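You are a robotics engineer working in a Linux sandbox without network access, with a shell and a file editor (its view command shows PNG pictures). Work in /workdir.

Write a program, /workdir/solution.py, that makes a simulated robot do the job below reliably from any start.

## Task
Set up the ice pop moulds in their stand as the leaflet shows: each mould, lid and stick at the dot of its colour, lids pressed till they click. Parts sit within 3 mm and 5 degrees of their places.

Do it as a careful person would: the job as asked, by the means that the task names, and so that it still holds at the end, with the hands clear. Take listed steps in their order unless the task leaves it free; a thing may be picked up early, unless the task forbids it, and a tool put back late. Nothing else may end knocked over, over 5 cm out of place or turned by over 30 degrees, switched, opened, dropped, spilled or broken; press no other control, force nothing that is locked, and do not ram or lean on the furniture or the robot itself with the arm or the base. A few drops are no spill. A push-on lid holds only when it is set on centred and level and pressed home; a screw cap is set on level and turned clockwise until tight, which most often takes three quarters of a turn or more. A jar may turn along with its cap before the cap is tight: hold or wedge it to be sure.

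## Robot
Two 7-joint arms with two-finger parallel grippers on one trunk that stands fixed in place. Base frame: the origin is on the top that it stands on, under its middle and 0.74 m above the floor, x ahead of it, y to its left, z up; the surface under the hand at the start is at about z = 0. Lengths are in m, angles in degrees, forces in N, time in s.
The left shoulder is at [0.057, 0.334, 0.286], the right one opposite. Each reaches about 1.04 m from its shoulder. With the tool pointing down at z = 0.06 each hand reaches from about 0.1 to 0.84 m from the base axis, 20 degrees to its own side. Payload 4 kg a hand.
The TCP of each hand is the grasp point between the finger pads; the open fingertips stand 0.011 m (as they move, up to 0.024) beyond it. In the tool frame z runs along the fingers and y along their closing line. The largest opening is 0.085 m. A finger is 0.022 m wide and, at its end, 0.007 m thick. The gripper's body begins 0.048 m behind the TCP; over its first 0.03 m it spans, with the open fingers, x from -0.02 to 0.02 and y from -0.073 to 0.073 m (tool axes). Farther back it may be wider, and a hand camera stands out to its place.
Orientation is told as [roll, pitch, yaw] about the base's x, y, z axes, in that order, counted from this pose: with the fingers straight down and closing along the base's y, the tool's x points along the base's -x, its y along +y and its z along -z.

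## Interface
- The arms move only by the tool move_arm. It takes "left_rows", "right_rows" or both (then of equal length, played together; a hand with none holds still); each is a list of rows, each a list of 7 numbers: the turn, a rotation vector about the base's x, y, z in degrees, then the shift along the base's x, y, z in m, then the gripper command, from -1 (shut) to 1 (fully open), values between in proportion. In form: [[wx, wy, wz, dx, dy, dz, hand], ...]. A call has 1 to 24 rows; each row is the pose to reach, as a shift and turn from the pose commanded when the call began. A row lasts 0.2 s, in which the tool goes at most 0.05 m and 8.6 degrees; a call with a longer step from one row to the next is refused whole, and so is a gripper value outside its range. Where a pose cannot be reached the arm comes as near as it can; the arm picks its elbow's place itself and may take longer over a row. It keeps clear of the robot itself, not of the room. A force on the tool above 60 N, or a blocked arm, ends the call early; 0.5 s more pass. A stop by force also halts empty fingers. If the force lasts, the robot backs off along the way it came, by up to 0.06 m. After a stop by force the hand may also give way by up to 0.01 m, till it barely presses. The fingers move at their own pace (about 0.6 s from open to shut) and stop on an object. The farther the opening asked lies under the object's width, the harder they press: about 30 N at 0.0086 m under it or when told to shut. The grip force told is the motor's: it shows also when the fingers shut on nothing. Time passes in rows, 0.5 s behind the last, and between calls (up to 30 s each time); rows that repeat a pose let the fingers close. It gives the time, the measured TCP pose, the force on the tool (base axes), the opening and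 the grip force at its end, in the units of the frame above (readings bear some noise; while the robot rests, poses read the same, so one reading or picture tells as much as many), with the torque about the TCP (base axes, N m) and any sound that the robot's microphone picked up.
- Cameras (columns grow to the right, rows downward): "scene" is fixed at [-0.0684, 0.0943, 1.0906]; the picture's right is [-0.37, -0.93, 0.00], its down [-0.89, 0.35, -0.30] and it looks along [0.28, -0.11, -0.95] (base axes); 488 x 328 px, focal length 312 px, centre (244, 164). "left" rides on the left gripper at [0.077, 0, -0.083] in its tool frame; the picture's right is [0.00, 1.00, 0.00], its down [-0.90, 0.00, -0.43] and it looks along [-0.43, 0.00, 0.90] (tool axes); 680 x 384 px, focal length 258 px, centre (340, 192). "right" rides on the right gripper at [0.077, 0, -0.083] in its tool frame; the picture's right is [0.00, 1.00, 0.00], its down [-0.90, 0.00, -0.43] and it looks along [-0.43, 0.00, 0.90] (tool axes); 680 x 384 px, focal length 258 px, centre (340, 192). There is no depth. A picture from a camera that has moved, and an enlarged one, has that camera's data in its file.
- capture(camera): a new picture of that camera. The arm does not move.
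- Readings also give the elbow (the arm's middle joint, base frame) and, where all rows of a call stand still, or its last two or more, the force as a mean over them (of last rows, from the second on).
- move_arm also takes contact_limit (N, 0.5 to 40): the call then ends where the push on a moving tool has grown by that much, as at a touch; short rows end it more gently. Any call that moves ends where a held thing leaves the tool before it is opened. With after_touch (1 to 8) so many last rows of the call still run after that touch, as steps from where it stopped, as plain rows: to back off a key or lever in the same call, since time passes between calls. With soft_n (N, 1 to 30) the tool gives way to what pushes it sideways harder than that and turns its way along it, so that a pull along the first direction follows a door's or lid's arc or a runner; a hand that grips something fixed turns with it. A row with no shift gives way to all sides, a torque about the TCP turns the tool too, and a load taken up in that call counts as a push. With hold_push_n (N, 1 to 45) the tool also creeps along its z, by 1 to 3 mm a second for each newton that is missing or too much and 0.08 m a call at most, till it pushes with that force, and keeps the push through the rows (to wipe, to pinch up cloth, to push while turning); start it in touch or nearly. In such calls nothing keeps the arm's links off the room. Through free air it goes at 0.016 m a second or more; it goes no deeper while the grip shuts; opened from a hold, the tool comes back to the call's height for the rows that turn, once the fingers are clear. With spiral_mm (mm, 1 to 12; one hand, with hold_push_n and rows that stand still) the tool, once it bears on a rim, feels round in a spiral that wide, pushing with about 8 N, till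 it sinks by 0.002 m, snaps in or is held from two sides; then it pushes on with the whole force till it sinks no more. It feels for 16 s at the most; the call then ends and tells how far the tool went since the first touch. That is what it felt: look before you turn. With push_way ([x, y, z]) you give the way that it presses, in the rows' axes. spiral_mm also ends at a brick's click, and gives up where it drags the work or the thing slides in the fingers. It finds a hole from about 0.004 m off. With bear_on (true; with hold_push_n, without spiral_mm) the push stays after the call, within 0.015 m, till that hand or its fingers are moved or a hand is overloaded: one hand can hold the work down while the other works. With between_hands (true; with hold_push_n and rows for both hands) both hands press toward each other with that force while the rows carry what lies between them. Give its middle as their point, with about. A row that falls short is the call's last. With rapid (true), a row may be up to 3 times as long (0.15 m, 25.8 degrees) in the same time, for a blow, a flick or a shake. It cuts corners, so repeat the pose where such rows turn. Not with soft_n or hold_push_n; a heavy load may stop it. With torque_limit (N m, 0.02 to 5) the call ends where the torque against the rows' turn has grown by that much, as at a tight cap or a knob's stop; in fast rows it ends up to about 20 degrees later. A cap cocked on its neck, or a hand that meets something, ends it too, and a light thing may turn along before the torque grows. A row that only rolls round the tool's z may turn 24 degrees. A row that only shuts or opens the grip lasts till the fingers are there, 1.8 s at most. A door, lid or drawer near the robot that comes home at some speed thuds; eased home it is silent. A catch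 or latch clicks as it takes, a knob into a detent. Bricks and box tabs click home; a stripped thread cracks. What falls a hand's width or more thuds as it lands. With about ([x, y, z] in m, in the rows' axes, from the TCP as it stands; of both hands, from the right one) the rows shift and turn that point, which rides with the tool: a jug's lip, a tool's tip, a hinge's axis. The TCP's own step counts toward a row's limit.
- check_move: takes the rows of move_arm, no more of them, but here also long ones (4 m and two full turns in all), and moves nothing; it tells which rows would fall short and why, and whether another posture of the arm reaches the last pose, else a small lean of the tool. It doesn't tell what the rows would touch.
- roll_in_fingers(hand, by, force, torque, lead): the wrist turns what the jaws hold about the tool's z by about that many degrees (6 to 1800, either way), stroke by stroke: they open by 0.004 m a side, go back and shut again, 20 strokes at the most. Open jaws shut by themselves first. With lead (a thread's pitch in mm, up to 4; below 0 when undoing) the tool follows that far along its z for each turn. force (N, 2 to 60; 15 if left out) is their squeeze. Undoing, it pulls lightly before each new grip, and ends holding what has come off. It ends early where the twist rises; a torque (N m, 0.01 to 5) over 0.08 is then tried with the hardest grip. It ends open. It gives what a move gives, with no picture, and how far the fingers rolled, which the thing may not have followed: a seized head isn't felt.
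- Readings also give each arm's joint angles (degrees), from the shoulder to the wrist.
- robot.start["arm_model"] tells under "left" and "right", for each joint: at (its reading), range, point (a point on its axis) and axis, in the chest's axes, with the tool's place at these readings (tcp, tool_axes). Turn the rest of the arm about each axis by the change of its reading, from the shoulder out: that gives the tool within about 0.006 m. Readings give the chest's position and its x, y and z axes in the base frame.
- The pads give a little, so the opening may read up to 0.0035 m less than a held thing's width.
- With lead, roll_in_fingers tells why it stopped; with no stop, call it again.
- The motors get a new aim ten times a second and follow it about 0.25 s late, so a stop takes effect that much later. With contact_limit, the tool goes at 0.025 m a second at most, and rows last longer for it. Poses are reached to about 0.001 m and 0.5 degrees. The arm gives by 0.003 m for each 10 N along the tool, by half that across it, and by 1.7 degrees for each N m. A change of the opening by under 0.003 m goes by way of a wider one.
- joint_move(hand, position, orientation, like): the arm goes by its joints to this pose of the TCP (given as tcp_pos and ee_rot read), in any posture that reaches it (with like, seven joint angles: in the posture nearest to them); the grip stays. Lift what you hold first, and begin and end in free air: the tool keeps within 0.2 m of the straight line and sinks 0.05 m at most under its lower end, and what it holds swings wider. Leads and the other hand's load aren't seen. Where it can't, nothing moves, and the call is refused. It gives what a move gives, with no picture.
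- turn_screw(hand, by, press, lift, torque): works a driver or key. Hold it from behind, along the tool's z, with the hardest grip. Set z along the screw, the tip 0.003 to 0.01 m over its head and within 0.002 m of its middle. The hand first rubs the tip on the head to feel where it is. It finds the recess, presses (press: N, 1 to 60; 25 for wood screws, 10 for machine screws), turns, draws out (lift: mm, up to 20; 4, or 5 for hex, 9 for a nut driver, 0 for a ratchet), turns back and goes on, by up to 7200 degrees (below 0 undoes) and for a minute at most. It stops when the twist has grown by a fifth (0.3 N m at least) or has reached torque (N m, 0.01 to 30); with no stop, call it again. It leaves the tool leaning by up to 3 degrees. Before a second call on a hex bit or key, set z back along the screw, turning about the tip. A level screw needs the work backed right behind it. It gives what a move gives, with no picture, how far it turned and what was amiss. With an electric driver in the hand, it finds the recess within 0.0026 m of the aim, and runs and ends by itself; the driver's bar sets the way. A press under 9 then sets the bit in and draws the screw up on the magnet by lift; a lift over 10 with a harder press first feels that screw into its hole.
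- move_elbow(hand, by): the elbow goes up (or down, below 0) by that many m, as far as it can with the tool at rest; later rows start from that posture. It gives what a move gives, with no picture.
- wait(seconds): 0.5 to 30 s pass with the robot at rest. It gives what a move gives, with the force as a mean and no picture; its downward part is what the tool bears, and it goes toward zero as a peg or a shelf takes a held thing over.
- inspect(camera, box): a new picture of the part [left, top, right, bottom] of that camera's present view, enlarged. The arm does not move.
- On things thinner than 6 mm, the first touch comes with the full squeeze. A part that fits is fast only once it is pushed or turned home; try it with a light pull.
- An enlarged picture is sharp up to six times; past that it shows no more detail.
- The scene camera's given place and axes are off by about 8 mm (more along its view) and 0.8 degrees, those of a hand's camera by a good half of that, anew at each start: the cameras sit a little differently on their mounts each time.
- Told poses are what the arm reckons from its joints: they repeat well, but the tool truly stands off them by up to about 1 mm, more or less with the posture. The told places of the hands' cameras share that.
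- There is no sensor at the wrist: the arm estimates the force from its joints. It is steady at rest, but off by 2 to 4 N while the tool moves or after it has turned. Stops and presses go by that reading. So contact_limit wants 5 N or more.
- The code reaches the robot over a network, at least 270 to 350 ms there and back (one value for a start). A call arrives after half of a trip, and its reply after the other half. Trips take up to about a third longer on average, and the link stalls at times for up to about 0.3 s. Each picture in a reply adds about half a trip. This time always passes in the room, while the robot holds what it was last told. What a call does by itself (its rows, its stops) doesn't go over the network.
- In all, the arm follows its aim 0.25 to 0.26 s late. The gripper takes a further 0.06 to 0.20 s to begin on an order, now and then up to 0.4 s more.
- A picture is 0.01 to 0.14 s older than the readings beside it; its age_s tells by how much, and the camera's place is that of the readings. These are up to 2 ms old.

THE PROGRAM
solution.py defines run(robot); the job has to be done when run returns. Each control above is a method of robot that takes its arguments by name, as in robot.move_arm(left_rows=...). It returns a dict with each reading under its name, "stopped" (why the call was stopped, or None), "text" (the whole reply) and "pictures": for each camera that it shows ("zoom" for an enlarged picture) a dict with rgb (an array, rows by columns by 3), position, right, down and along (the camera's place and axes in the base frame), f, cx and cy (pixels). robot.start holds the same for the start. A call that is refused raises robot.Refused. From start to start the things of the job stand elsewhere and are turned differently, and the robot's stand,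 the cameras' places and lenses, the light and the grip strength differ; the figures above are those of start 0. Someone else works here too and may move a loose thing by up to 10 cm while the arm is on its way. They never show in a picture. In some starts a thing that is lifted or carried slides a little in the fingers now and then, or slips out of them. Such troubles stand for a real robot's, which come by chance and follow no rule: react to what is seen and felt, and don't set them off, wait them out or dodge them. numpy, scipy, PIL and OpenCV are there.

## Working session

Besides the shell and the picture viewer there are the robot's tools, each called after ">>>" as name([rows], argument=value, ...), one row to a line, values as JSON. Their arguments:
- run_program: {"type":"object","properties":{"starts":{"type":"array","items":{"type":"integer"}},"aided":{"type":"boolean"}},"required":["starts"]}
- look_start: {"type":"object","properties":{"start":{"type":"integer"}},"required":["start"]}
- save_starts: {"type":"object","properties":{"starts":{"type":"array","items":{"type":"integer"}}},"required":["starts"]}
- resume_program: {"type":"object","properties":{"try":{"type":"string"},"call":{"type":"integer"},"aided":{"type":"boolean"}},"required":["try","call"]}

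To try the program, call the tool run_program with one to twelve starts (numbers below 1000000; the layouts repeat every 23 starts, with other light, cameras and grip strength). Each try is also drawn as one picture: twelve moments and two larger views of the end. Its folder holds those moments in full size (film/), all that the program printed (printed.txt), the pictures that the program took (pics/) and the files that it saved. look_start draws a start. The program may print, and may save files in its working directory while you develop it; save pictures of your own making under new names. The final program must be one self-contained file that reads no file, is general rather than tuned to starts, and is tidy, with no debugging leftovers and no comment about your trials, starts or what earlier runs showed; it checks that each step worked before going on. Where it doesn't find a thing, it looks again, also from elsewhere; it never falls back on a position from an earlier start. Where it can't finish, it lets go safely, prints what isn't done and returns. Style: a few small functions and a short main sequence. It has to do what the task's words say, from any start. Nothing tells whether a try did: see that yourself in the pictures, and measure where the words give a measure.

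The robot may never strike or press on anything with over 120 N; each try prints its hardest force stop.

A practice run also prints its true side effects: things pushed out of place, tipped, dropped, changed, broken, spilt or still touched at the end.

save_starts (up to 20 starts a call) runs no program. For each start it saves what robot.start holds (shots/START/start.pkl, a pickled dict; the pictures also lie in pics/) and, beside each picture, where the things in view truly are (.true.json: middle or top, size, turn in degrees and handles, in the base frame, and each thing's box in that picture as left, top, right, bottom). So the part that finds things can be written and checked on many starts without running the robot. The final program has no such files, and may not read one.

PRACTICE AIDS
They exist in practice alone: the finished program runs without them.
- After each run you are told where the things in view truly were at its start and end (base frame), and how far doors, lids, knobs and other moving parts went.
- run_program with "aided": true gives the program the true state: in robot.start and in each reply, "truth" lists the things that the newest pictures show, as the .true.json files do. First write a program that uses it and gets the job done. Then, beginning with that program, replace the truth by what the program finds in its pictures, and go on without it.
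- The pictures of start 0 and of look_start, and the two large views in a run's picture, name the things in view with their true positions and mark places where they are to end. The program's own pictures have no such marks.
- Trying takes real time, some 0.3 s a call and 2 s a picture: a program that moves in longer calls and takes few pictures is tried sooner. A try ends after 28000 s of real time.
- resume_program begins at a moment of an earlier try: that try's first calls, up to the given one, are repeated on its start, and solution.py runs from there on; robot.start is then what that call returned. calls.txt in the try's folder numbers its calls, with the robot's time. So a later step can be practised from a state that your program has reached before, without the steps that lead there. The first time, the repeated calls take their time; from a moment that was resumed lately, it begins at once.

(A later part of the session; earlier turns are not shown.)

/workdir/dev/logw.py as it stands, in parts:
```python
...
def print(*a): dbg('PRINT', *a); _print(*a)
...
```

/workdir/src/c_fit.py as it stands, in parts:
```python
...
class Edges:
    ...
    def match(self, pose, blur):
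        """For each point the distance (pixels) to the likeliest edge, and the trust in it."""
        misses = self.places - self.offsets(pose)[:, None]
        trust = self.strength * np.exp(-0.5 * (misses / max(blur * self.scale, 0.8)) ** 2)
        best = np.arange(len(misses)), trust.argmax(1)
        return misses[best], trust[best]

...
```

```bash
cd /workdir && wc runs/012_start0/notes.txt && cut -c1-230 runs/012_start0/notes.txt | sed -n 1,125p
```

```text
  617 13859 79535 runs/012_start0/notes.txt
[1 t1]     left None None ["left joints allow a turn about the tool's z of: [70.0, -330.0]"] [0.4074, 0.2124, 0.3998] F [1.1, -1.1, -1.1] w 0.0852
[2 t3]     left None None ["left joints allow a turn about the tool's z of: [70.0, -330.0]"] [0.4074, 0.2125, 0.3994] F [0.6, 0.0, -1.1] w 0.0504
[3 t4]     right None None ["right joints allow a turn about the tool's z of: [330.0, -70.0]"] [0.4136, -0.2009, 0.4005] F [0.2, -0.1, -1.2] w 0.0852
[4 t6]     right None None ["right joints allow a turn about the tool's z of: [330.0, -70.0]"] [0.4136, -0.2008, 0.4001] F [-0.2, -0.2, -0.5] w 0.0504
[7 t25]     left None None ["left joints allow a turn about the tool's z of: [80.0, -260.0]"] [0.3597, 0.3304, 0.3796] F [-1.2, -2.9, -1.4] w 0.0504
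[9 t29]     left None None ["left joints allow a turn about the tool's z of: [200.0, -150.0]"] [0.3602, 0.1982, 0.3798] F [-0.6, -2.3, -4.3] w 0.0504
[11 t33]     left None None ["left joints allow a turn about the tool's z of: [360.0, -40.0]"] [0.3598, 0.0487, 0.3799] F [-2.7, -1.0, -3.1] w 0.0504
[13 t39]     left None None ["left joints allow a turn about the tool's z of: [160.0, -220.0]"] [0.3788, -0.1009, 0.3802] F [-2.1, -2.5, -3.0] w 0.0504
[15 t39] fit_pads [-3.5, 1.8, -2.8] r[0.3, 0.0, 0.0] 0.99
[16 t45]     left None None ["left joints allow a turn about the tool's z of: [230.0, -230.0]"] [0.2682, 0.3845, 0.5279] F [-2.8, -3.8, -3.2] w 0.0504
[17 t49]     right None None ["right joints allow a turn about the tool's z of: [260.0, -80.0]"] [0.36, -0.3294, 0.3791] F [-1.2, -2.2, -0.8] w 0.0501
[19 t53]     right None None ["right joints allow a turn about the tool's z of: [150.0, -190.0]"] [0.3594, -0.2, 0.3807] F [-1.8, -2.8, -3.4] w 0.0501
[21 t57]     right None None ["right joints allow a turn about the tool's z of: [40.0, -360.0]"] [0.3593, -0.0501, 0.3801] F [-0.7, -2.5, -2.9] w 0.0501
[23 t63]     right None None ["right joints allow a turn about the tool's z of: [220.0, -160.0]"] [0.3794, 0.1, 0.3807] F [-0.6, -1.7, -1.8] w 0.0501
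[25 t63] fit_pads [0.2, -4.6, -0.7] r[-0.1, 0.0, 0.1] 1.00
[25 t63] locate leaflet [524.7, -162.3, 0.8] r[-0.5, 0.3, -85.3]
[25 t63] locate plate [397.9, -107.8, 2.3] r[-0.1, 0.0, -86.3]
[25 t63] locate stand [279.9, -101.5, 2.1] r[-0.1, 0.3, -92.7]
[25 t63] calibrate [-3.1, 2.3, -3.1] r[0.5, -0.1, 0.3]
[25 t63] calibrate [-0.6, -2.2, 1.9] r[0.1, 0.2, 0.3]
[25 t63] locate block [459.9, -455.3, 1.1] r[-0.0, -0.1, 94.4]
[25 t63] locate red mould [349.7, 111.8, 1.8] r[0.2, -0.2, 6.0]
[25 t63] locate orange mould [268.1, 165.7, 1.6] r[-0.3, -0.1, -166.0]
[25 t63] locate yellow mould [348.9, 282.8, 1.4] r[-0.0, 0.5, -107.0]
[25 t63] locate green mould [101.4, 128.5, 0.7] r[-0.3, 0.0, -120.6]
[25 t63] locate blue mould [433.6, 175.8, 1.4] r[-0.5, 0.2, -145.5]
[25 t63] locate purple mould [195.1, 235.7, 1.3] r[0.3, -0.4, 127.7]
[25 t63] locate red lid [236.3, -487.7, 2.2] r[0.0, 0.2, 80.4]
[25 t63] locate orange lid [379.2, -504.1, 3.0] r[-0.2, -0.0, 120.7]
[25 t63] locate yellow lid [198.5, -311.7, 0.6] r[0.1, -0.0, -122.8]
[25 t63] locate green lid [249.4, -401.8, -0.5] r[0.0, 0.2, 84.9]
[25 t63] locate blue lid [134.0, -444.1, -1.5] r[0.1, 0.3, 66.9]
[25 t63] locate purple lid [451.6, -306.4, 0.8] r[-0.0, 0.3, 98.7]
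[25 t63] locate red stick [464.3, -512.8, 6.4] r[0.0, -0.2, 89.7]
[25 t63] locate orange stick [458.2, -437.9, 7.8] r[0.4, -0.4, 99.3]
[25 t63] locate yellow stick None
[25 t63] locate green stick [452.8, -363.9, 8.2] r[-0.1, -0.5, 98.5]
[25 t63] locate blue stick [461.6, -474.8, 7.2] r[-0.0, -0.4, 99.4]
[25 t63] locate purple stick [455.6, -400.5, 8.3] r[0.0, -0.4, 95.8]
[26 t86]     right None None ["right joints allow a turn about the tool's z of: [230.0, -230.0]"] [0.2674, -0.386, 0.5285] F [-1.7, -1.6, -3.5] w 0.0501
[27 t89]     left None None ["left joints allow a turn about the tool's z of: [80.0, -260.0]"] [0.3601, 0.3286, 0.3792] F [-2.1, -2.5, -3.6] w 0.0504
[29 t93]     left None None ["left joints allow a turn about the tool's z of: [200.0, -150.0]"] [0.3598, 0.1993, 0.3804] F [-2.9, -4.8, -5.5] w 0.0504
[31 t97]     left None None ["left joints allow a turn about the tool's z of: [360.0, -40.0]"] [0.3588, 0.0482, 0.3797] F [-1.1, -2.5, -3.3] w 0.0504
[33 t104]     left None None ["left joints allow a turn about the tool's z of: [170.0, -210.0]"] [0.38, -0.101, 0.3802] F [-3.2, -1.8, -3.4] w 0.0504
[34 t104] locate yellow stick None
[35 t108]     left None None ["left joints allow a turn about the tool's z of: [230.0, -230.0]"] [0.2673, 0.3844, 0.5276] F [-2.6, -3.7, -4.0] w 0.0504
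[36 t112]     right None None ["right joints allow a turn about the tool's z of: [260.0, -80.0]"] [0.3589, -0.3299, 0.38] F [-1.8, -1.1, -1.4] w 0.0501
[38 t116]     right None None ["right joints allow a turn about the tool's z of: [150.0, -200.0]"] [0.3592, -0.2005, 0.3799] F [-1.5, -2.5, -3.0] w 0.0504
[40 t120]     right None None ["right joints allow a turn about the tool's z of: [40.0, -360.0]"] [0.3596, -0.0497, 0.3806] F [-1.8, -1.7, -3.0] w 0.0501
[42 t126]     right None None ["right joints allow a turn about the tool's z of: [210.0, -170.0]"] [0.3787, 0.0999, 0.3797] F [-1.1, -1.2, -3.1] w 0.0501
[43 t126] locate yellow stick None
[44 t131]     right None None ["right joints allow a turn about the tool's z of: [230.0, -230.0]"] [0.2669, -0.3856, 0.5284] F [-1.7, -1.9, -3.7] w 0.0501
[45 t134]     left None None ["left joints allow a turn about the tool's z of: [160.0, -180.0]"] [0.2793, 0.1187, 0.3796] F [-1.6, -3.1, -2.6] w 0.0504
[47 t139]     left None None ["left joints allow a turn about the tool's z of: [300.0, -70.0]"] [0.5498, 0.049, 0.3794] F [-1.8, -2.2, -4.9] w 0.0504
[49 t142]     left None None ["left joints allow a turn about the tool's z of: [210.0, -170.0]"] [0.5794, 0.2989, 0.3807] F [-2.4, -5.1, -5.7] w 0.0504
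[51 t146]     left None None ["left joints allow a turn about the tool's z of: [220.0, -130.0]"] [0.3196, 0.4191, 0.3803] F [0.0, -4.3, -3.1] w 0.0504
[52 t146] locate yellow stick [466.7, -545.0, 6.3] r[0.2, -0.1, 92.4]
[52 t146] choose ==== plate right w58 o72 lean0 cost0.5 at [397.9, -107.8, 2.3] r[-0.1, 0.0, -86.3]
[53 t149]     left None None ["left joints allow a turn about the tool's z of: [230.0, -230.0]"] [0.268, 0.3847, 0.5286] F [-2.0, -3.0, -3.8] w 0.0504
[54 t151]     right None None ["right joints allow a turn about the tool's z of: [230.0, -230.0]"] [0.2676, -0.3854, 0.5283] F [-2.6, -2.2, -4.1] w 0.072
[55 t155]     right None None ["right joints allow a turn about the tool's z of: [300.0, -180.0]"] [0.3962, -0.1068, 0.0737] F [-0.5, -1.4, -1.6] w 0.072
[56 t155] fit PLATE v1 0.99 d[0.1, -0.3, -0.1] r[0.0, -0.2, -0.1]
[57 t158]     right 8.0 None ["right joints allow a turn about the tool's z of: [300.0, -180.0]"] [0.397, -0.1086, 0.0236] F [0.0, -0.2, 1.2] w 0.072
[58 t158] fit PLATE v1 1.00 d[-0.4, -0.1, -0.3] r[-0.0, -0.0, 0.0]
[59 t161]     right None None ["right joints allow a turn about the tool's z of: [300.0, -180.0]"] [0.3973, -0.1084, 0.0239] F [0.1, -0.1, 0.5] w 0.058
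[60 t163]     right None None ["right joints allow a turn about the tool's z of: [300.0, -180.0]"] [0.3973, -0.1078, 0.0685] F [-0.9, 0.6, -3.5] w 0.058
[61 t164]     right None None ["right joints allow a turn about the tool's z of: [300.0, -180.0]"] [0.3968, -0.1081, 0.1377] F [-0.2, 0.6, -2.9] w 0.058
[62 t166]     right None None ["right joints allow a turn about the tool's z of: [210.0, -240.0]"] [0.208, -0.0994, 0.1444] F [1.0, 0.6, -0.4] w 0.058
[64 t169]     right None None ["right joints allow a turn about the tool's z of: [300.0, -200.0]"] [0.3585, -0.1062, 0.1444] F [-1.6, 1.4, -1.5] w 0.058
[65 t169] fit STAND v2 0.83 d[0.2, -0.6, 0.1] r[0.0, -0.5, -0.1]
[66 t171]     right None None ["right joints allow a turn about the tool's z of: [300.0, -220.0]"] [0.2818, -0.1026, 0.1446] F [1.3, 0.5, -2.0] w 0.058
[67 t171] fit PLATE v1 0.99 d[0.2, 0.7, -0.3] r[0.0, -0.0, -0.1]
[67 t171] measure_load [0.4, 0.7, 22.0] r[-179.9, -0.1, -179.9] q[10.0, 22.0, -45.0, 122.0, 22.0, 45.0, 18.0]
[68 t173]     right 8.0 None ["right joints allow a turn about the tool's z of: [300.0, -210.0]"] [0.2819, -0.1018, 0.1153] F [-0.1, -0.5, 1.1] w 0.058
[69 t173] fit PLATE v1 0.99 d[-0.0, 0.0, 0.0] r[-0.0, 0.0, 0.0]
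[69 t173] measure_load [0.4, 0.7, 22.0] r[-179.9, -0.1, -179.9] q[14.0, 26.0, -41.0, 124.0, 26.0, 39.0, 14.0]
[70 t176]     right 8.0 None ["right joints allow a turn about the tool's z of: [290.0, -210.0]"] [0.2818, -0.102, 0.0978] F [-0.1, 0.2, -0.9] w 0.058
[71 t177]     right 12 stopped in row 1 (right hand): the force on the tool changed by as much as was asked; the commanded pose now lies on the row's line, as far along as the tool got ["right joints allow a turn about the tool's 
[72 t178]     right None None ["right joints allow a turn about the tool's z of: [290.0, -210.0]"] [0.2825, -0.1021, 0.098] F [-1.7, 1.1, 0.0] w 0.058
[73 t179]     right None None ["right joints allow a turn about the tool's z of: [290.0, -210.0]"] [0.2825, -0.1022, 0.0979] F [-0.7, 0.6, -0.3] w 0.0644
[74 t180]     right None None ["right joints allow a turn about the tool's z of: [300.0, -220.0]"] [0.2824, -0.1023, 0.143] F [-1.0, 0.7, -2.0] w 0.0644
[75 t180] fit PLATE v1 0.93 d[0.1, 0.7, -0.5] r[0.1, -0.1, 0.0]
[75 t180] choose ==== red mould left w50 o64 lean0 cost0.7 at [349.7, 111.8, 1.8] r[0.2, -0.2, 6.0]
[76 t185]     right None None ["right joints allow a turn about the tool's z of: [230.0, -230.0]"] [0.2673, -0.3858, 0.5283] F [-0.6, 0.0, -1.9] w 0.0644
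[77 t187]     left None None ["left joints allow a turn about the tool's z of: [230.0, -230.0]"] [0.2682, 0.3851, 0.5282] F [-3.7, -4.3, -5.3] w 0.0644
[78 t190]     left None None ["left joints allow a turn about the tool's z of: [300.0, -210.0]"] [0.349, 0.1108, 0.1462] F [-2.7, -3.0, -5.3] w 0.0644
[79 t190] fit MOULD v1 0.98 d[-0.4, 0.1, -0.9] r[-0.2, 0.2, -0.4]
[80 t194]     left 8.0 None ["left joints allow a turn about the tool's z of: [290.0, -200.0]"] [0.3488, 0.1108, 0.0971] F [2.2, -2.9, 1.4] w 0.0644
[81 t194] fit MOULD v1 0.97 d[-0.3, -0.1, -0.2] r[-0.1, 0.1, 0.0]
[82 t196]     left None None ["left joints allow a turn about the tool's z of: [290.0, -200.0]"] [0.3489, 0.1108, 0.0975] F [2.2, -1.5, 2.6] w 0.0501
[83 t198]     left None None ["left joints allow a turn about the tool's z of: [290.0, -210.0]"] [0.3489, 0.1104, 0.1421] F [-0.7, -1.6, 1.2] w 0.0501
[84 t199]     left None None ["left joints allow a turn about the tool's z of: [290.0, -130.0]"] [0.3488, 0.1104, 0.211] F [-1.1, -3.1, 1.4] w 0.0501
[85 t203]     left None None ["left joints allow a turn about the tool's z of: [210.0, -210.0]"] [0.2888, 0.0124, 0.2161] F [1.8, -0.1, 1.6] w 0.0501
[86 t203] fit RACK v1 0.79 d[0.4, 0.0, -0.5] r[0.0, 0.1, -0.1]
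[87 t203] fit MOULD v1 0.93 d[-0.4, -0.2, -0.8] r[-0.1, 0.0, 0.2]
[87 t203] measure_load [-0.5, 0.2, 96.9] r[179.8, -0.2, 0.1] q[8.0, 35.0, -72.0, 103.0, 35.0, 69.0, 3.0]
[87 t203] fit PLATE v1 0.90 d[0.1, 0.0, -0.4] r[0.0, -0.1, 0.0]
[88 t206]     left 8.0 None ["left joints allow a turn about the tool's z of: [210.0, -210.0]"] [0.2884, 0.011, 0.185] F [0.4, -0.4, 2.6] w 0.0501
[89 t206] fit MOULD v1 0.95 d[0.1, -0.0, 0.1] r[0.0, -0.0, -0.0]
[89 t206] measure_load [-0.4, 0.2, 96.8] r[179.8, -0.1, 0.1] q[10.0, 36.0, -68.0, 106.0, 38.0, 64.0, 0.0]
[89 t206] fit PLATE v2 0.94 d[0.1, -0.0, -0.2] r[0.0, -0.1, -0.0]
[90 t211]     left 8.0 None ["left joints allow a turn about the tool's z of: [210.0, -280.0]"] [0.2883, 0.0113, 0.1082] F [1.2, -0.4, 3.3] w 0.0501
[91 t212]     left 12 stopped in row 1 (left hand): the force on the tool changed by as much as was asked; the commanded pose now lies on the row's line, as far along as the tool got ["left joints allow a turn about the tool's z o
[92 t213]     left None None ["left joints allow a turn about the tool's z of: [210.0, -280.0]"] [0.2889, 0.0127, 0.1084] F [-0.8, -0.5, -3.6] w 0.0501
[93 t214]     left None None ["left joints allow a turn about the tool's z of: [210.0, -280.0]"] [0.289, 0.0128, 0.1084] F [-0.8, -0.5, -3.5] w 0.056
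[94 t216]     left None None ["left joints allow a turn about the tool's z of: [210.0, -280.0]"] [0.2889, 0.0126, 0.1539] F [0.2, 1.2, -2.9] w 0.056
[95 t216] fit MOULD v1 1.00 d[-1.1, 0.5, 0.1] r[0.1, 0.1, 0.1]
[95 t216] choose ==== orange mould left w50 o64 lean0 cost0.8 at [268.1, 165.7, 1.6] r[-0.3, -0.1, -166.0]
[96 t218]     left None None ["left joints allow a turn about the tool's z of: [210.0, -280.0]"] [0.289, 0.0128, 0.1531] F [-0.5, 0.5, -2.5] w 0.064
[97 t222]     left None None ["left joints allow a turn about the tool's z of: [320.0, -120.0]"] [0.2678, 0.164, 0.1469] F [0.9, -0.5, -2.9] w 0.064
[98 t222] fit MOULD v1 0.93 d[-0.3, 0.4, -0.6] r[0.3, 0.2, 0.6]
[99 t225]     left 8.0 None ["left joints allow a turn about the tool's z of: [330.0, -220.0]"] [0.268, 0.1645, 0.0959] F [-0.3, 1.3, 0.0] w 0.064
[100 t225] fit MOULD v1 0.94 d[0.4, 0.0, -0.4] r[0.1, -0.1, 0.0]
[101 t228]     left None None ["left joints allow a turn about the tool's z of: [330.0, -220.0]"] [0.2681, 0.1645, 0.0964] F [-1.2, 0.2, 0.1] w 0.0501
[102 t229]     left None None ["left joints allow a turn about the tool's z of: [330.0, -120.0]"] [0.2684, 0.1643, 0.1411] F [-1.5, -1.0, -1.5] w 0.0501
[103 t231]     left None None ["left joints allow a turn about the tool's z of: [320.0, -120.0]"] [0.268, 0.1644, 0.2111] F [-0.7, -0.5, -1.1] w 0.0501
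[104 t235]     left None None ["left joints allow a turn about the tool's z of: [200.0, -210.0]"] [0.2863, -0.035, 0.2153] F [-0.3, 2.3, 0.8] w 0.0501
[105 t235] fit RACK v1 0.79 d[-0.1, 0.3, -0.3] r[0.1, -0.0, 0.0]
[106 t235] fit MOULD v1 0.91 d[0.1, 0.3, -0.3] r[-0.1, 0.0, 0.1]
[106 t235] measure_load [-0.5, 0.3, 95.8] r[-179.7, 0.1, -180.0] q[18.0, 37.0, -66.0, 96.0, 36.0, 71.0, 0.0]
[106 t235] fit PLATE v1 0.94 d[0.3, -0.3, -0.3] r[-0.0, -0.1, 0.0]
[107 t238]     left 8.0 None ["left joints allow a turn about the tool's z of: [200.0, -270.0]"] [0.2863, -0.0351, 0.1849] F [-1.2, -1.6, 1.7] w 0.0501
[108 t238] fit MOULD v1 0.93 d[0.1, -0.0, -0.1] r[-0.0, -0.0, 0.0]
[108 t238] measure_load [-0.6, 0.3, 95.9] r[-179.8, 0.1, -180.0] q[18.0, 40.0, -65.0, 99.0, 39.0, 67.0, -2.0]
[108 t238] fit PLATE v2 0.97 d[-0.1, 0.1, -0.1] r[-0.0, -0.0, 0.0]
```

View /workdir/runs/012_start0/film.png

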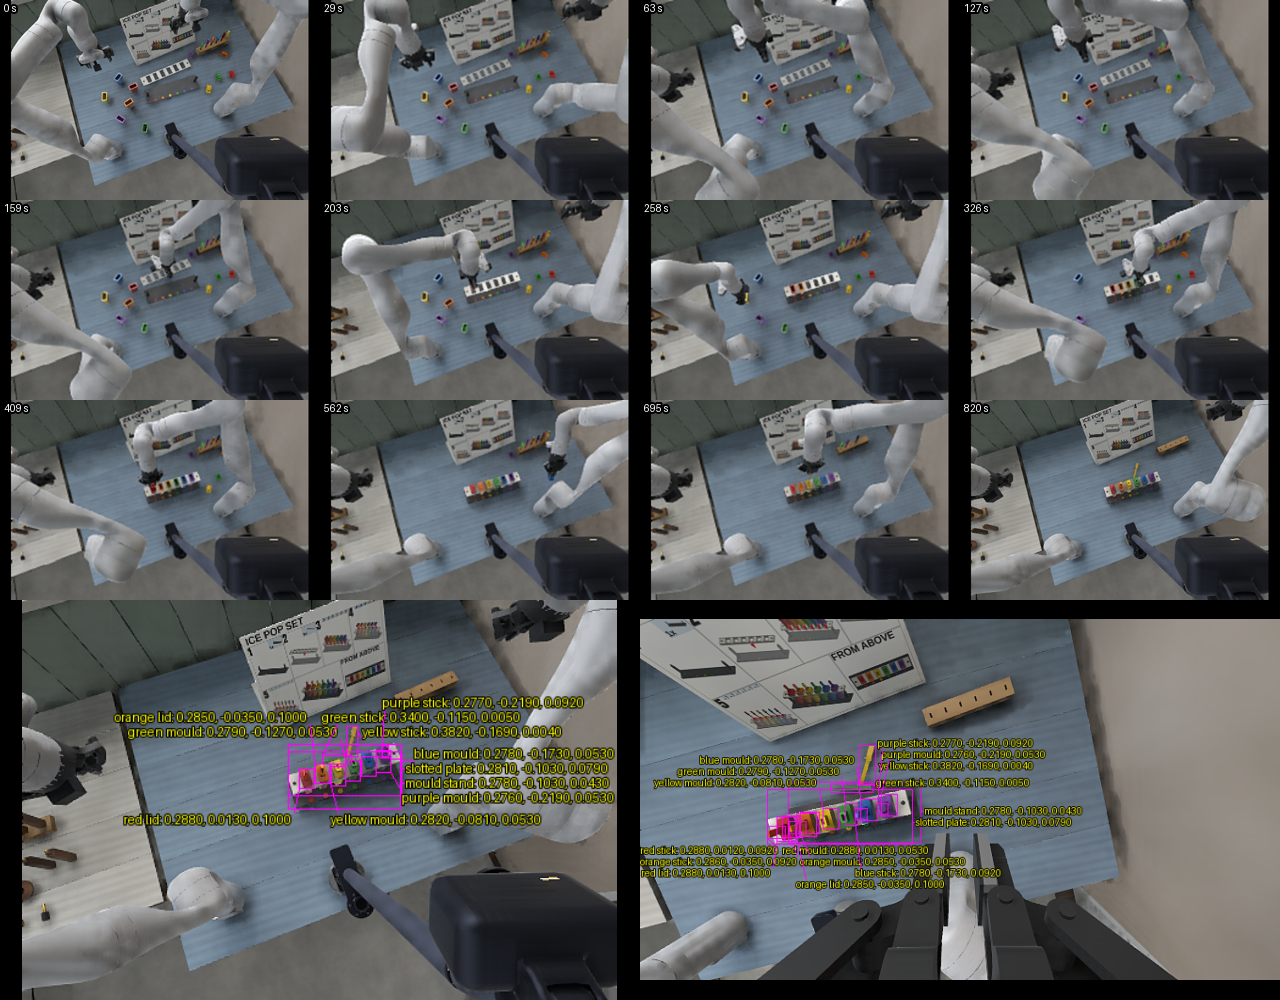

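```bash
cd /workdir && cat > dev/nv.py <<'E'
import sys,re,glob
f=sorted(glob.glob(f'/workdir/runs/*{sys.argv[1]}/notes.txt'))[-1]
a,b=(int(sys.argv[2]),int(sys.argv[3])) if len(sys.argv)>3 else (0,10**9)
pat=sys.argv[4] if len(sys.argv)>4 else ''
for l in open(f):
    m=re.match(r'\[(\d+) ',l)
    if m and not a<=int(m[1])<=b: continue
    l=re.sub(r'''["'](left|right) joints allow[^"]*"(, )?''','',l.rstrip())
    l=l.replace('the force on the tool changed by as much as was asked; the commanded pose now lies on the row\'s line, as far along as the tool got','LIMIT').replace('stopped in ','')
    if re.search(r' None None \[\] ',l) and '-a' not in sys.argv: continue
    if re.search(pat,l): print(l[:330])
E
python3 dev/nv.py 012_start0 195 290 '' -a
```

```text
[195 t381]     right 8.0 None [] [0.2772, -0.2166, 0.1855] F [-0.4, 0.4, -0.7] w 0.0501
[196 t381] fit MOULD v1 0.95 d[-0.0, -0.0, -0.0] r[-0.0, -0.0, 0.0]
[196 t381] measure_load [-0.6, 1.2, 95.3] r[179.6, -0.3, -0.1] q[-43.0, 16.0, -81.0, 129.0, 19.0, 51.0, 37.0]
[196 t381] fit PLATE v3 0.96 d[-0.1, -0.0, -0.0] r[0.0, 0.0, -0.0]
[197 t386]     right 8.0 row 3 (right hand): LIMIT ["row 3 (right hand): LIMIT"] [0.2768, -0.2172, 0.1087] F [0.0, 0.4, 2.4] w 0.0501
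[198 t387]     right 12 row 1 (right hand): LIMIT ["row 1 (right hand): LIMIT"] [0.2775, -0.2172, 0.1085] F [0.1, 0.0, -0.4] w 0.0501
[199 t388]     right None None [] [0.2774, -0.2172, 0.1085] F [0.1, 0.1, -0.6] w 0.0501
[200 t390]     right None None [] [0.2779, -0.2164, 0.1081] F [-0.2, -0.4, -0.9] w 0.056
[201 t391]     right None None [] [0.2781, -0.2168, 0.1528] F [0.8, 0.2, -3.4] w 0.056
[202 t391] fit MOULD v1 1.00 d[-0.6, -0.6, 0.5] r[-0.0, 0.2, -0.2]
[202 t391] choose ==== red lid right w14 o28 lean12 cost1.0 at [236.3, -487.7, 2.2] r[0.0, 0.2, 80.4]
[203 t393]     right None None [] [0.2776, -0.2168, 0.1527] F [1.3, 0.2, -3.1] w 0.0279
[204 t397]     right None None [] [0.2386, -0.4879, 0.0894] F [0.4, -0.4, -1.8] w 0.0279
[205 t397] fit LID v1 0.99 d[-0.8, -1.5, -0.1] r[0.0, -0.1, 0.0]
[206 t400]     right 8.0 None [] [0.2403, -0.4892, 0.0391] F [-0.3, 0.1, 0.1] w 0.0279
[207 t400] fit LID v1 0.99 d[-0.0, 0.1, -0.4] r[0.0, -0.0, 0.0]
[208 t402]     right None None [] [0.2406, -0.4894, 0.0395] F [0.4, 0.1, 0.2] w 0.014
[209 t404]     right None None [] [0.2407, -0.4893, 0.0849] F [0.0, 0.5, -0.7] w 0.014
[210 t405]     right None None [] [0.2406, -0.4895, 0.0876] F [-0.1, 0.9, -1.0] w 0.014
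[211 t409]     right None None [] [0.2913, 0.0128, 0.1696] F [1.2, 0.1, -0.4] w 0.014
[212 t409] fit RACK v1 0.92 d[1.1, 1.0, -0.9] r[0.6, 0.3, -0.1]
[213 t410]     right None None [] [0.2917, 0.0105, 0.1692] F [1.4, 1.2, 0.1] w 0.014
[214 t410] fit LID v1 0.98 d[-0.8, 0.3, -0.2] r[-0.3, 0.2, -0.4]
[214 t410] measure_load [4.6, 0.8, 37.7] r[167.5, -0.4, -89.9] q[23.0, 33.0, -39.0, 98.0, 11.0, 61.0, -66.0]
[214 t410] fit MOULD v1 0.99 d[-0.8, 1.1, 0.0] r[-0.0, 0.0, -0.0]
[215 t413]     right 8.0 None [] [0.2932, 0.012, 0.139] F [-0.8, -0.4, -0.1] w 0.014
[216 t413] fit LID v1 1.00 d[-0.0, -0.0, 0.0] r[-0.0, -0.0, -0.0]
[216 t413] measure_load [4.6, 0.8, 37.7] r[167.4, -0.4, -89.8] q[24.0, 36.0, -37.0, 100.0, 12.0, 56.0, -67.0]
[216 t413] fit MOULD v2 1.00 d[-0.0, -0.0, 0.1] r[-0.0, 0.0, -0.0]
[217 t415]     right 8.0 None ['heard: snap'] [0.2937, 0.0121, 0.1288] F [-0.7, 0.1, 3.9] w 0.014
[218 t416]     right 35 None [] [0.294, 0.0123, 0.1284] F [-2.9, -6.2, 27.9] w 0.014
[219 t417]     right None None [] [0.294, 0.0122, 0.1285] F [-0.2, -0.9, 0.6] w 0.014
[220 t419]     right None None [] [0.294, 0.0122, 0.1285] F [0.0, -0.3, -0.3] w 0.02
[221 t420]     right None None [] [0.2939, 0.0122, 0.1736] F [-1.1, -1.0, -1.8] w 0.02
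[222 t420] fit LID v1 1.00 d[0.2, -0.4, 0.5] r[0.5, 0.0, -0.2]
[222 t420] choose ==== orange lid right w24 o38 lean0 cost0.9 at [379.2, -504.1, 3.0] r[-0.2, -0.0, 120.7]
[223 t422]     right None None [] [0.2936, 0.0125, 0.1737] F [-0.8, -0.7, -1.7] w 0.038
[224 t426]     right None None [] [0.3787, -0.5051, 0.1681] F [0.9, -0.7, -1.2] w 0.038
[225 t428]     right None None [] [0.3786, -0.5044, 0.0876] F [0.2, -2.7, 0.0] w 0.038
[226 t428] fit LID v1 0.98 d[-1.8, 1.2, -0.4] r[0.0, -0.0, 0.7]
[227 t431]     right 8.0 None [] [0.3783, -0.5067, 0.0379] F [-0.7, 0.5, 1.9] w 0.038
[228 t431] fit LID v1 1.00 d[0.2, 0.0, -0.3] r[-0.0, -0.0, -0.0]
[229 t433]     right None None [] [0.3783, -0.5064, 0.0385] F [-0.6, 0.3, 1.6] w 0.0241
[230 t434]     right None None [] [0.3784, -0.5066, 0.0831] F [0.1, 1.3, -1.5] w 0.0241
[231 t436]     right None None [] [0.3783, -0.5066, 0.1815] F [0.3, 1.6, -1.8] w 0.0241
[232 t441]     right None None [] [0.2867, -0.0357, 0.1812] F [1.4, 0.4, 0.1] w 0.0241
[233 t442]     right None None [] [0.2864, -0.036, 0.1673] F [0.2, 1.3, 0.6] w 0.0241
[234 t442] fit RACK v1 0.90 d[-1.7, -1.0, 0.6] r[-0.7, -0.1, 0.0]
[235 t444]     right None None [] [0.2868, -0.0325, 0.1677] F [0.0, 0.2, -0.1] w 0.0241
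[236 t444] fit LID v1 0.98 d[0.2, 0.8, -0.2] r[0.4, 0.3, -0.5]
[236 t444] measure_load [0.1, 0.8, 36.0] r[-179.6, -0.3, -179.8] q[12.0, 31.0, -58.0, 111.0, 32.0, 56.0, 2.0]
[236 t444] fit MOULD v1 1.00 d[-0.0, -0.2, 0.3] r[-0.0, -0.0, -0.2]
[237 t446]     right 8.0 None [] [0.286, -0.033, 0.1378] F [0.4, 1.7, 1.5] w 0.0241
[238 t446] fit LID v1 1.00 d[0.0, 0.0, 0.2] r[0.1, -0.4, -0.0]
[238 t446] measure_load [0.0, 0.8, 35.8] r[-179.5, 0.1, -179.8] q[14.0, 34.0, -55.0, 112.0, 34.0, 53.0, 0.0]
[238 t446] fit MOULD v2 1.00 d[0.0, 0.0, -0.1] r[-0.0, -0.0, -0.0]
[239 t448]     right 8.0 None ['heard: snap'] [0.2864, -0.0324, 0.1274] F [-0.2, -0.7, 5.1] w 0.0241
[240 t450]     right 35 None [] [0.2866, -0.0318, 0.1243] F [-2.1, -3.3, 23.0] w 0.0241
[241 t451]     right None None [] [0.2856, -0.0325, 0.1263] F [-0.4, 0.2, -2.2] w 0.0241
[242 t452]     right None None [] [0.2857, -0.0325, 0.1266] F [-0.5, 0.0, -2.1] w 0.0304
[243 t454]     right None None [] [0.2863, -0.0328, 0.1723] F [-0.1, -0.4, -3.4] w 0.0304
[244 t454] fit LID v1 0.99 d[0.6, -0.3, 0.7] r[0.2, 0.0, 0.4]
[244 t454] choose ==== yellow lid left w14 o28 lean0 cost0.9 at [198.5, -311.7, 0.6] r[0.1, -0.0, -122.8]
[245 t458]     right None None [] [0.2674, -0.3856, 0.5288] F [-0.6, -0.3, -4.2] w 0.0304
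[246 t459]     left None None [] [0.2669, 0.3844, 0.5285] F [-0.6, 0.0, -3.1] w 0.0279
[247 t466]     left None None [] [0.1969, -0.3127, 0.0862] F [-0.5, -2.0, -3.3] w 0.0279
[248 t466] fit LID v1 0.99 d[-0.3, 0.2, 0.6] r[0.0, 0.0, 0.1]
[249 t469]     left 8.0 None [] [0.1984, -0.3126, 0.0366] F [1.2, -0.4, 3.5] w 0.0279
[250 t469] fit LID v1 0.97 d[-0.1, 0.1, -0.1] r[0.1, -0.0, 0.0]
[251 t471]     left None None [] [0.1985, -0.3129, 0.0371] F [1.6, -0.1, 3.5] w 0.014
[252 t472]     left None None [] [0.1987, -0.3133, 0.0825] F [1.1, -0.5, 0.8] w 0.014
[253 t474]     left None None [] [0.1981, -0.3127, 0.1165] F [1.5, -0.5, -1.0] w 0.014
[254 t476]     left None None [] [0.2854, -0.0791, 0.1677] F [1.1, -1.7, 0.2] w 0.014
[255 t476] fit RACK v1 0.85 d[1.0, -0.8, -1.5] r[0.2, -0.0, -0.1]
[256 t478]     left None None [] [0.2836, -0.0808, 0.1665] F [1.5, -1.0, 0.0] w 0.014
[257 t478] fit LID v1 0.96 d[0.0, -0.2, -0.2] r[0.1, -0.0, -0.1]
[257 t478] measure_load [-0.2, 0.0, 36.0] r[-179.6, 0.1, 90.0] q[30.0, 40.0, -53.0, 93.0, 35.0, 64.0, -89.0]
[257 t478] fit MOULD v1 0.98 d[0.4, -0.3, 0.2] r[0.0, -0.0, -0.3]
[258 t480]     left 8.0 None [] [0.2838, -0.0807, 0.1363] F [0.2, -1.7, 1.2] w 0.014
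[259 t480] fit LID v1 0.98 d[0.0, -0.0, 0.1] r[-0.1, -0.0, -0.1]
[259 t480] measure_load [-0.2, 0.0, 35.9] r[-179.6, 0.1, 90.0] q[30.0, 43.0, -51.0, 95.0, 36.0, 61.0, -89.0]
[259 t480] fit MOULD v2 0.98 d[0.0, 0.1, -0.0] r[-0.0, -0.0, 0.2]
[260 t483]     left 8.0 None ['heard: snap'] [0.284, -0.0812, 0.1259] F [0.6, 2.7, 1.9] w 0.014
[261 t484]     left 35 None [] [0.2838, -0.0814, 0.1258] F [-2.3, 5.3, 24.2] w 0.014
[262 t485]     left None None [] [0.2839, -0.0813, 0.126] F [1.1, -0.8, 2.6] w 0.014
[263 t486]     left None None [] [0.284, -0.0814, 0.1259] F [0.8, -0.6, 0.5] w 0.02
[264 t488]     left None None [] [0.2846, -0.0811, 0.1713] F [0.6, -1.8, -0.9] w 0.02
[265 t488] fit LID v1 1.00 d[0.5, 0.3, 0.3] r[0.1, 0.0, 0.2]
[265 t488] choose ==== green lid left w24 o38 lean12 cost1.4 at [249.4, -401.8, -0.5] r[0.0, 0.2, 84.9]
[266 t490]     left None None [] [0.2841, -0.081, 0.1704] F [0.0, -1.2, -2.0] w 0.038
[267 t494]     left None None [] [0.2482, -0.3993, 0.0858] F [3.2, 0.6, 0.3] w 0.038
[268 t494] fit LID v1 0.98 d[0.6, -0.1, 1.4] r[-0.0, -0.1, 0.4]
[269 t497]     left 8.0 None [] [0.2496, -0.3989, 0.0383] F [-1.0, 0.5, 1.8] w 0.038
[270 t497] fit LID v1 0.98 d[0.0, 0.2, 0.4] r[-0.0, 0.0, 0.0]
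[271 t499]     left None None [] [0.2494, -0.3987, 0.0378] F [0.0, 0.4, 3.3] w 0.0241
[272 t501]     left None None [] [0.2497, -0.3987, 0.0831] F [1.0, 0.1, 0.9] w 0.0241
[273 t504]     left None None [] [0.2816, -0.1228, 0.267] F [1.7, 0.9, 0.4] w 0.0241
[274 t505]     left None None [] [0.2817, -0.1236, 0.1668] F [-0.9, 0.9, 2.0] w 0.0241
[275 t505] fit RACK v1 0.73 d[-0.3, 0.3, 0.4] r[-0.3, 0.0, -0.1]
[276 t505] fit LID v1 0.95 d[0.0, 0.1, 0.1] r[0.2, 0.1, -0.3]
[276 t505] measure_load [-4.5, 0.1, 36.4] r[-179.9, 12.0, 180.0] q[20.0, 49.0, -72.0, 97.0, 51.0, 60.0, -11.0]
[276 t505] fit MOULD v1 1.00 d[0.7, -0.4, -0.1] r[0.0, 0.0, 0.2]
[277 t508]     left 8.0 None [] [0.2815, -0.1238, 0.137] F [0.4, -1.3, 2.1] w 0.0241
[278 t508] fit LID v1 0.95 d[-0.0, -0.0, 0.1] r[0.0, -0.1, -0.0]
[278 t508] measure_load [-4.5, 0.1, 36.3] r[-179.8, 12.1, -180.0] q[21.0, 51.0, -68.0, 99.0, 54.0, 56.0, -14.0]
[278 t508] fit MOULD v2 0.98 d[-0.0, -0.1, -0.0] r[-0.0, 0.0, 0.0]
[279 t510]     left 8.0 None ['heard: snap'] [0.2817, -0.1241, 0.1263] F [0.3, 1.0, 3.8] w 0.0241
[280 t512]     left 35 None [] [0.2815, -0.1243, 0.1262] F [-0.9, 7.8, 26.2] w 0.0241
[281 t513]     left None None [] [0.2815, -0.1243, 0.1264] F [1.6, -0.9, 0.6] w 0.0241
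[282 t514]     left None None [] [0.2816, -0.1243, 0.1264] F [1.5, -0.6, 0.3] w 0.0304
[283 t516]     left None None [] [0.2818, -0.1235, 0.1714] F [1.3, -0.7, -4.1] w 0.0304
[284 t516] fit LID v1 0.99 d[-0.4, 0.1, 0.3] r[-0.4, 0.1, -0.2]
[284 t516] choose ==== blue lid right w14 o28 lean35 cost2.4 at [134.0, -444.1, -1.5] r[0.1, 0.3, 66.9]
[285 t521]     left None None [] [0.2675, 0.3841, 0.5287] F [-0.3, -0.5, -3.6] w 0.0304
[286 t522]     right None None [] [0.2676, -0.3855, 0.5285] F [-2.2, -1.2, -3.7] w 0.0283
[287 t526]     right None None [] [0.1405, -0.446, 0.0863] F [0.9, 0.6, -2.4] w 0.0283
[288 t526] fit LID v1 0.00 d[-0.4, -9.6, 0.0] r[0.1, -0.0, -14.4]
[288 t526] PRINT blue lid: it is not where it was
[289 t528]     right None None [] [0.1407, -0.4464, 0.1361] F [0.0, -0.1, -3.4] w 0.0283
[290 t532]     right None None [] [0.3589, -0.3302, 0.3801] F [-1.3, -0.4, -3.4] w 0.0283
```

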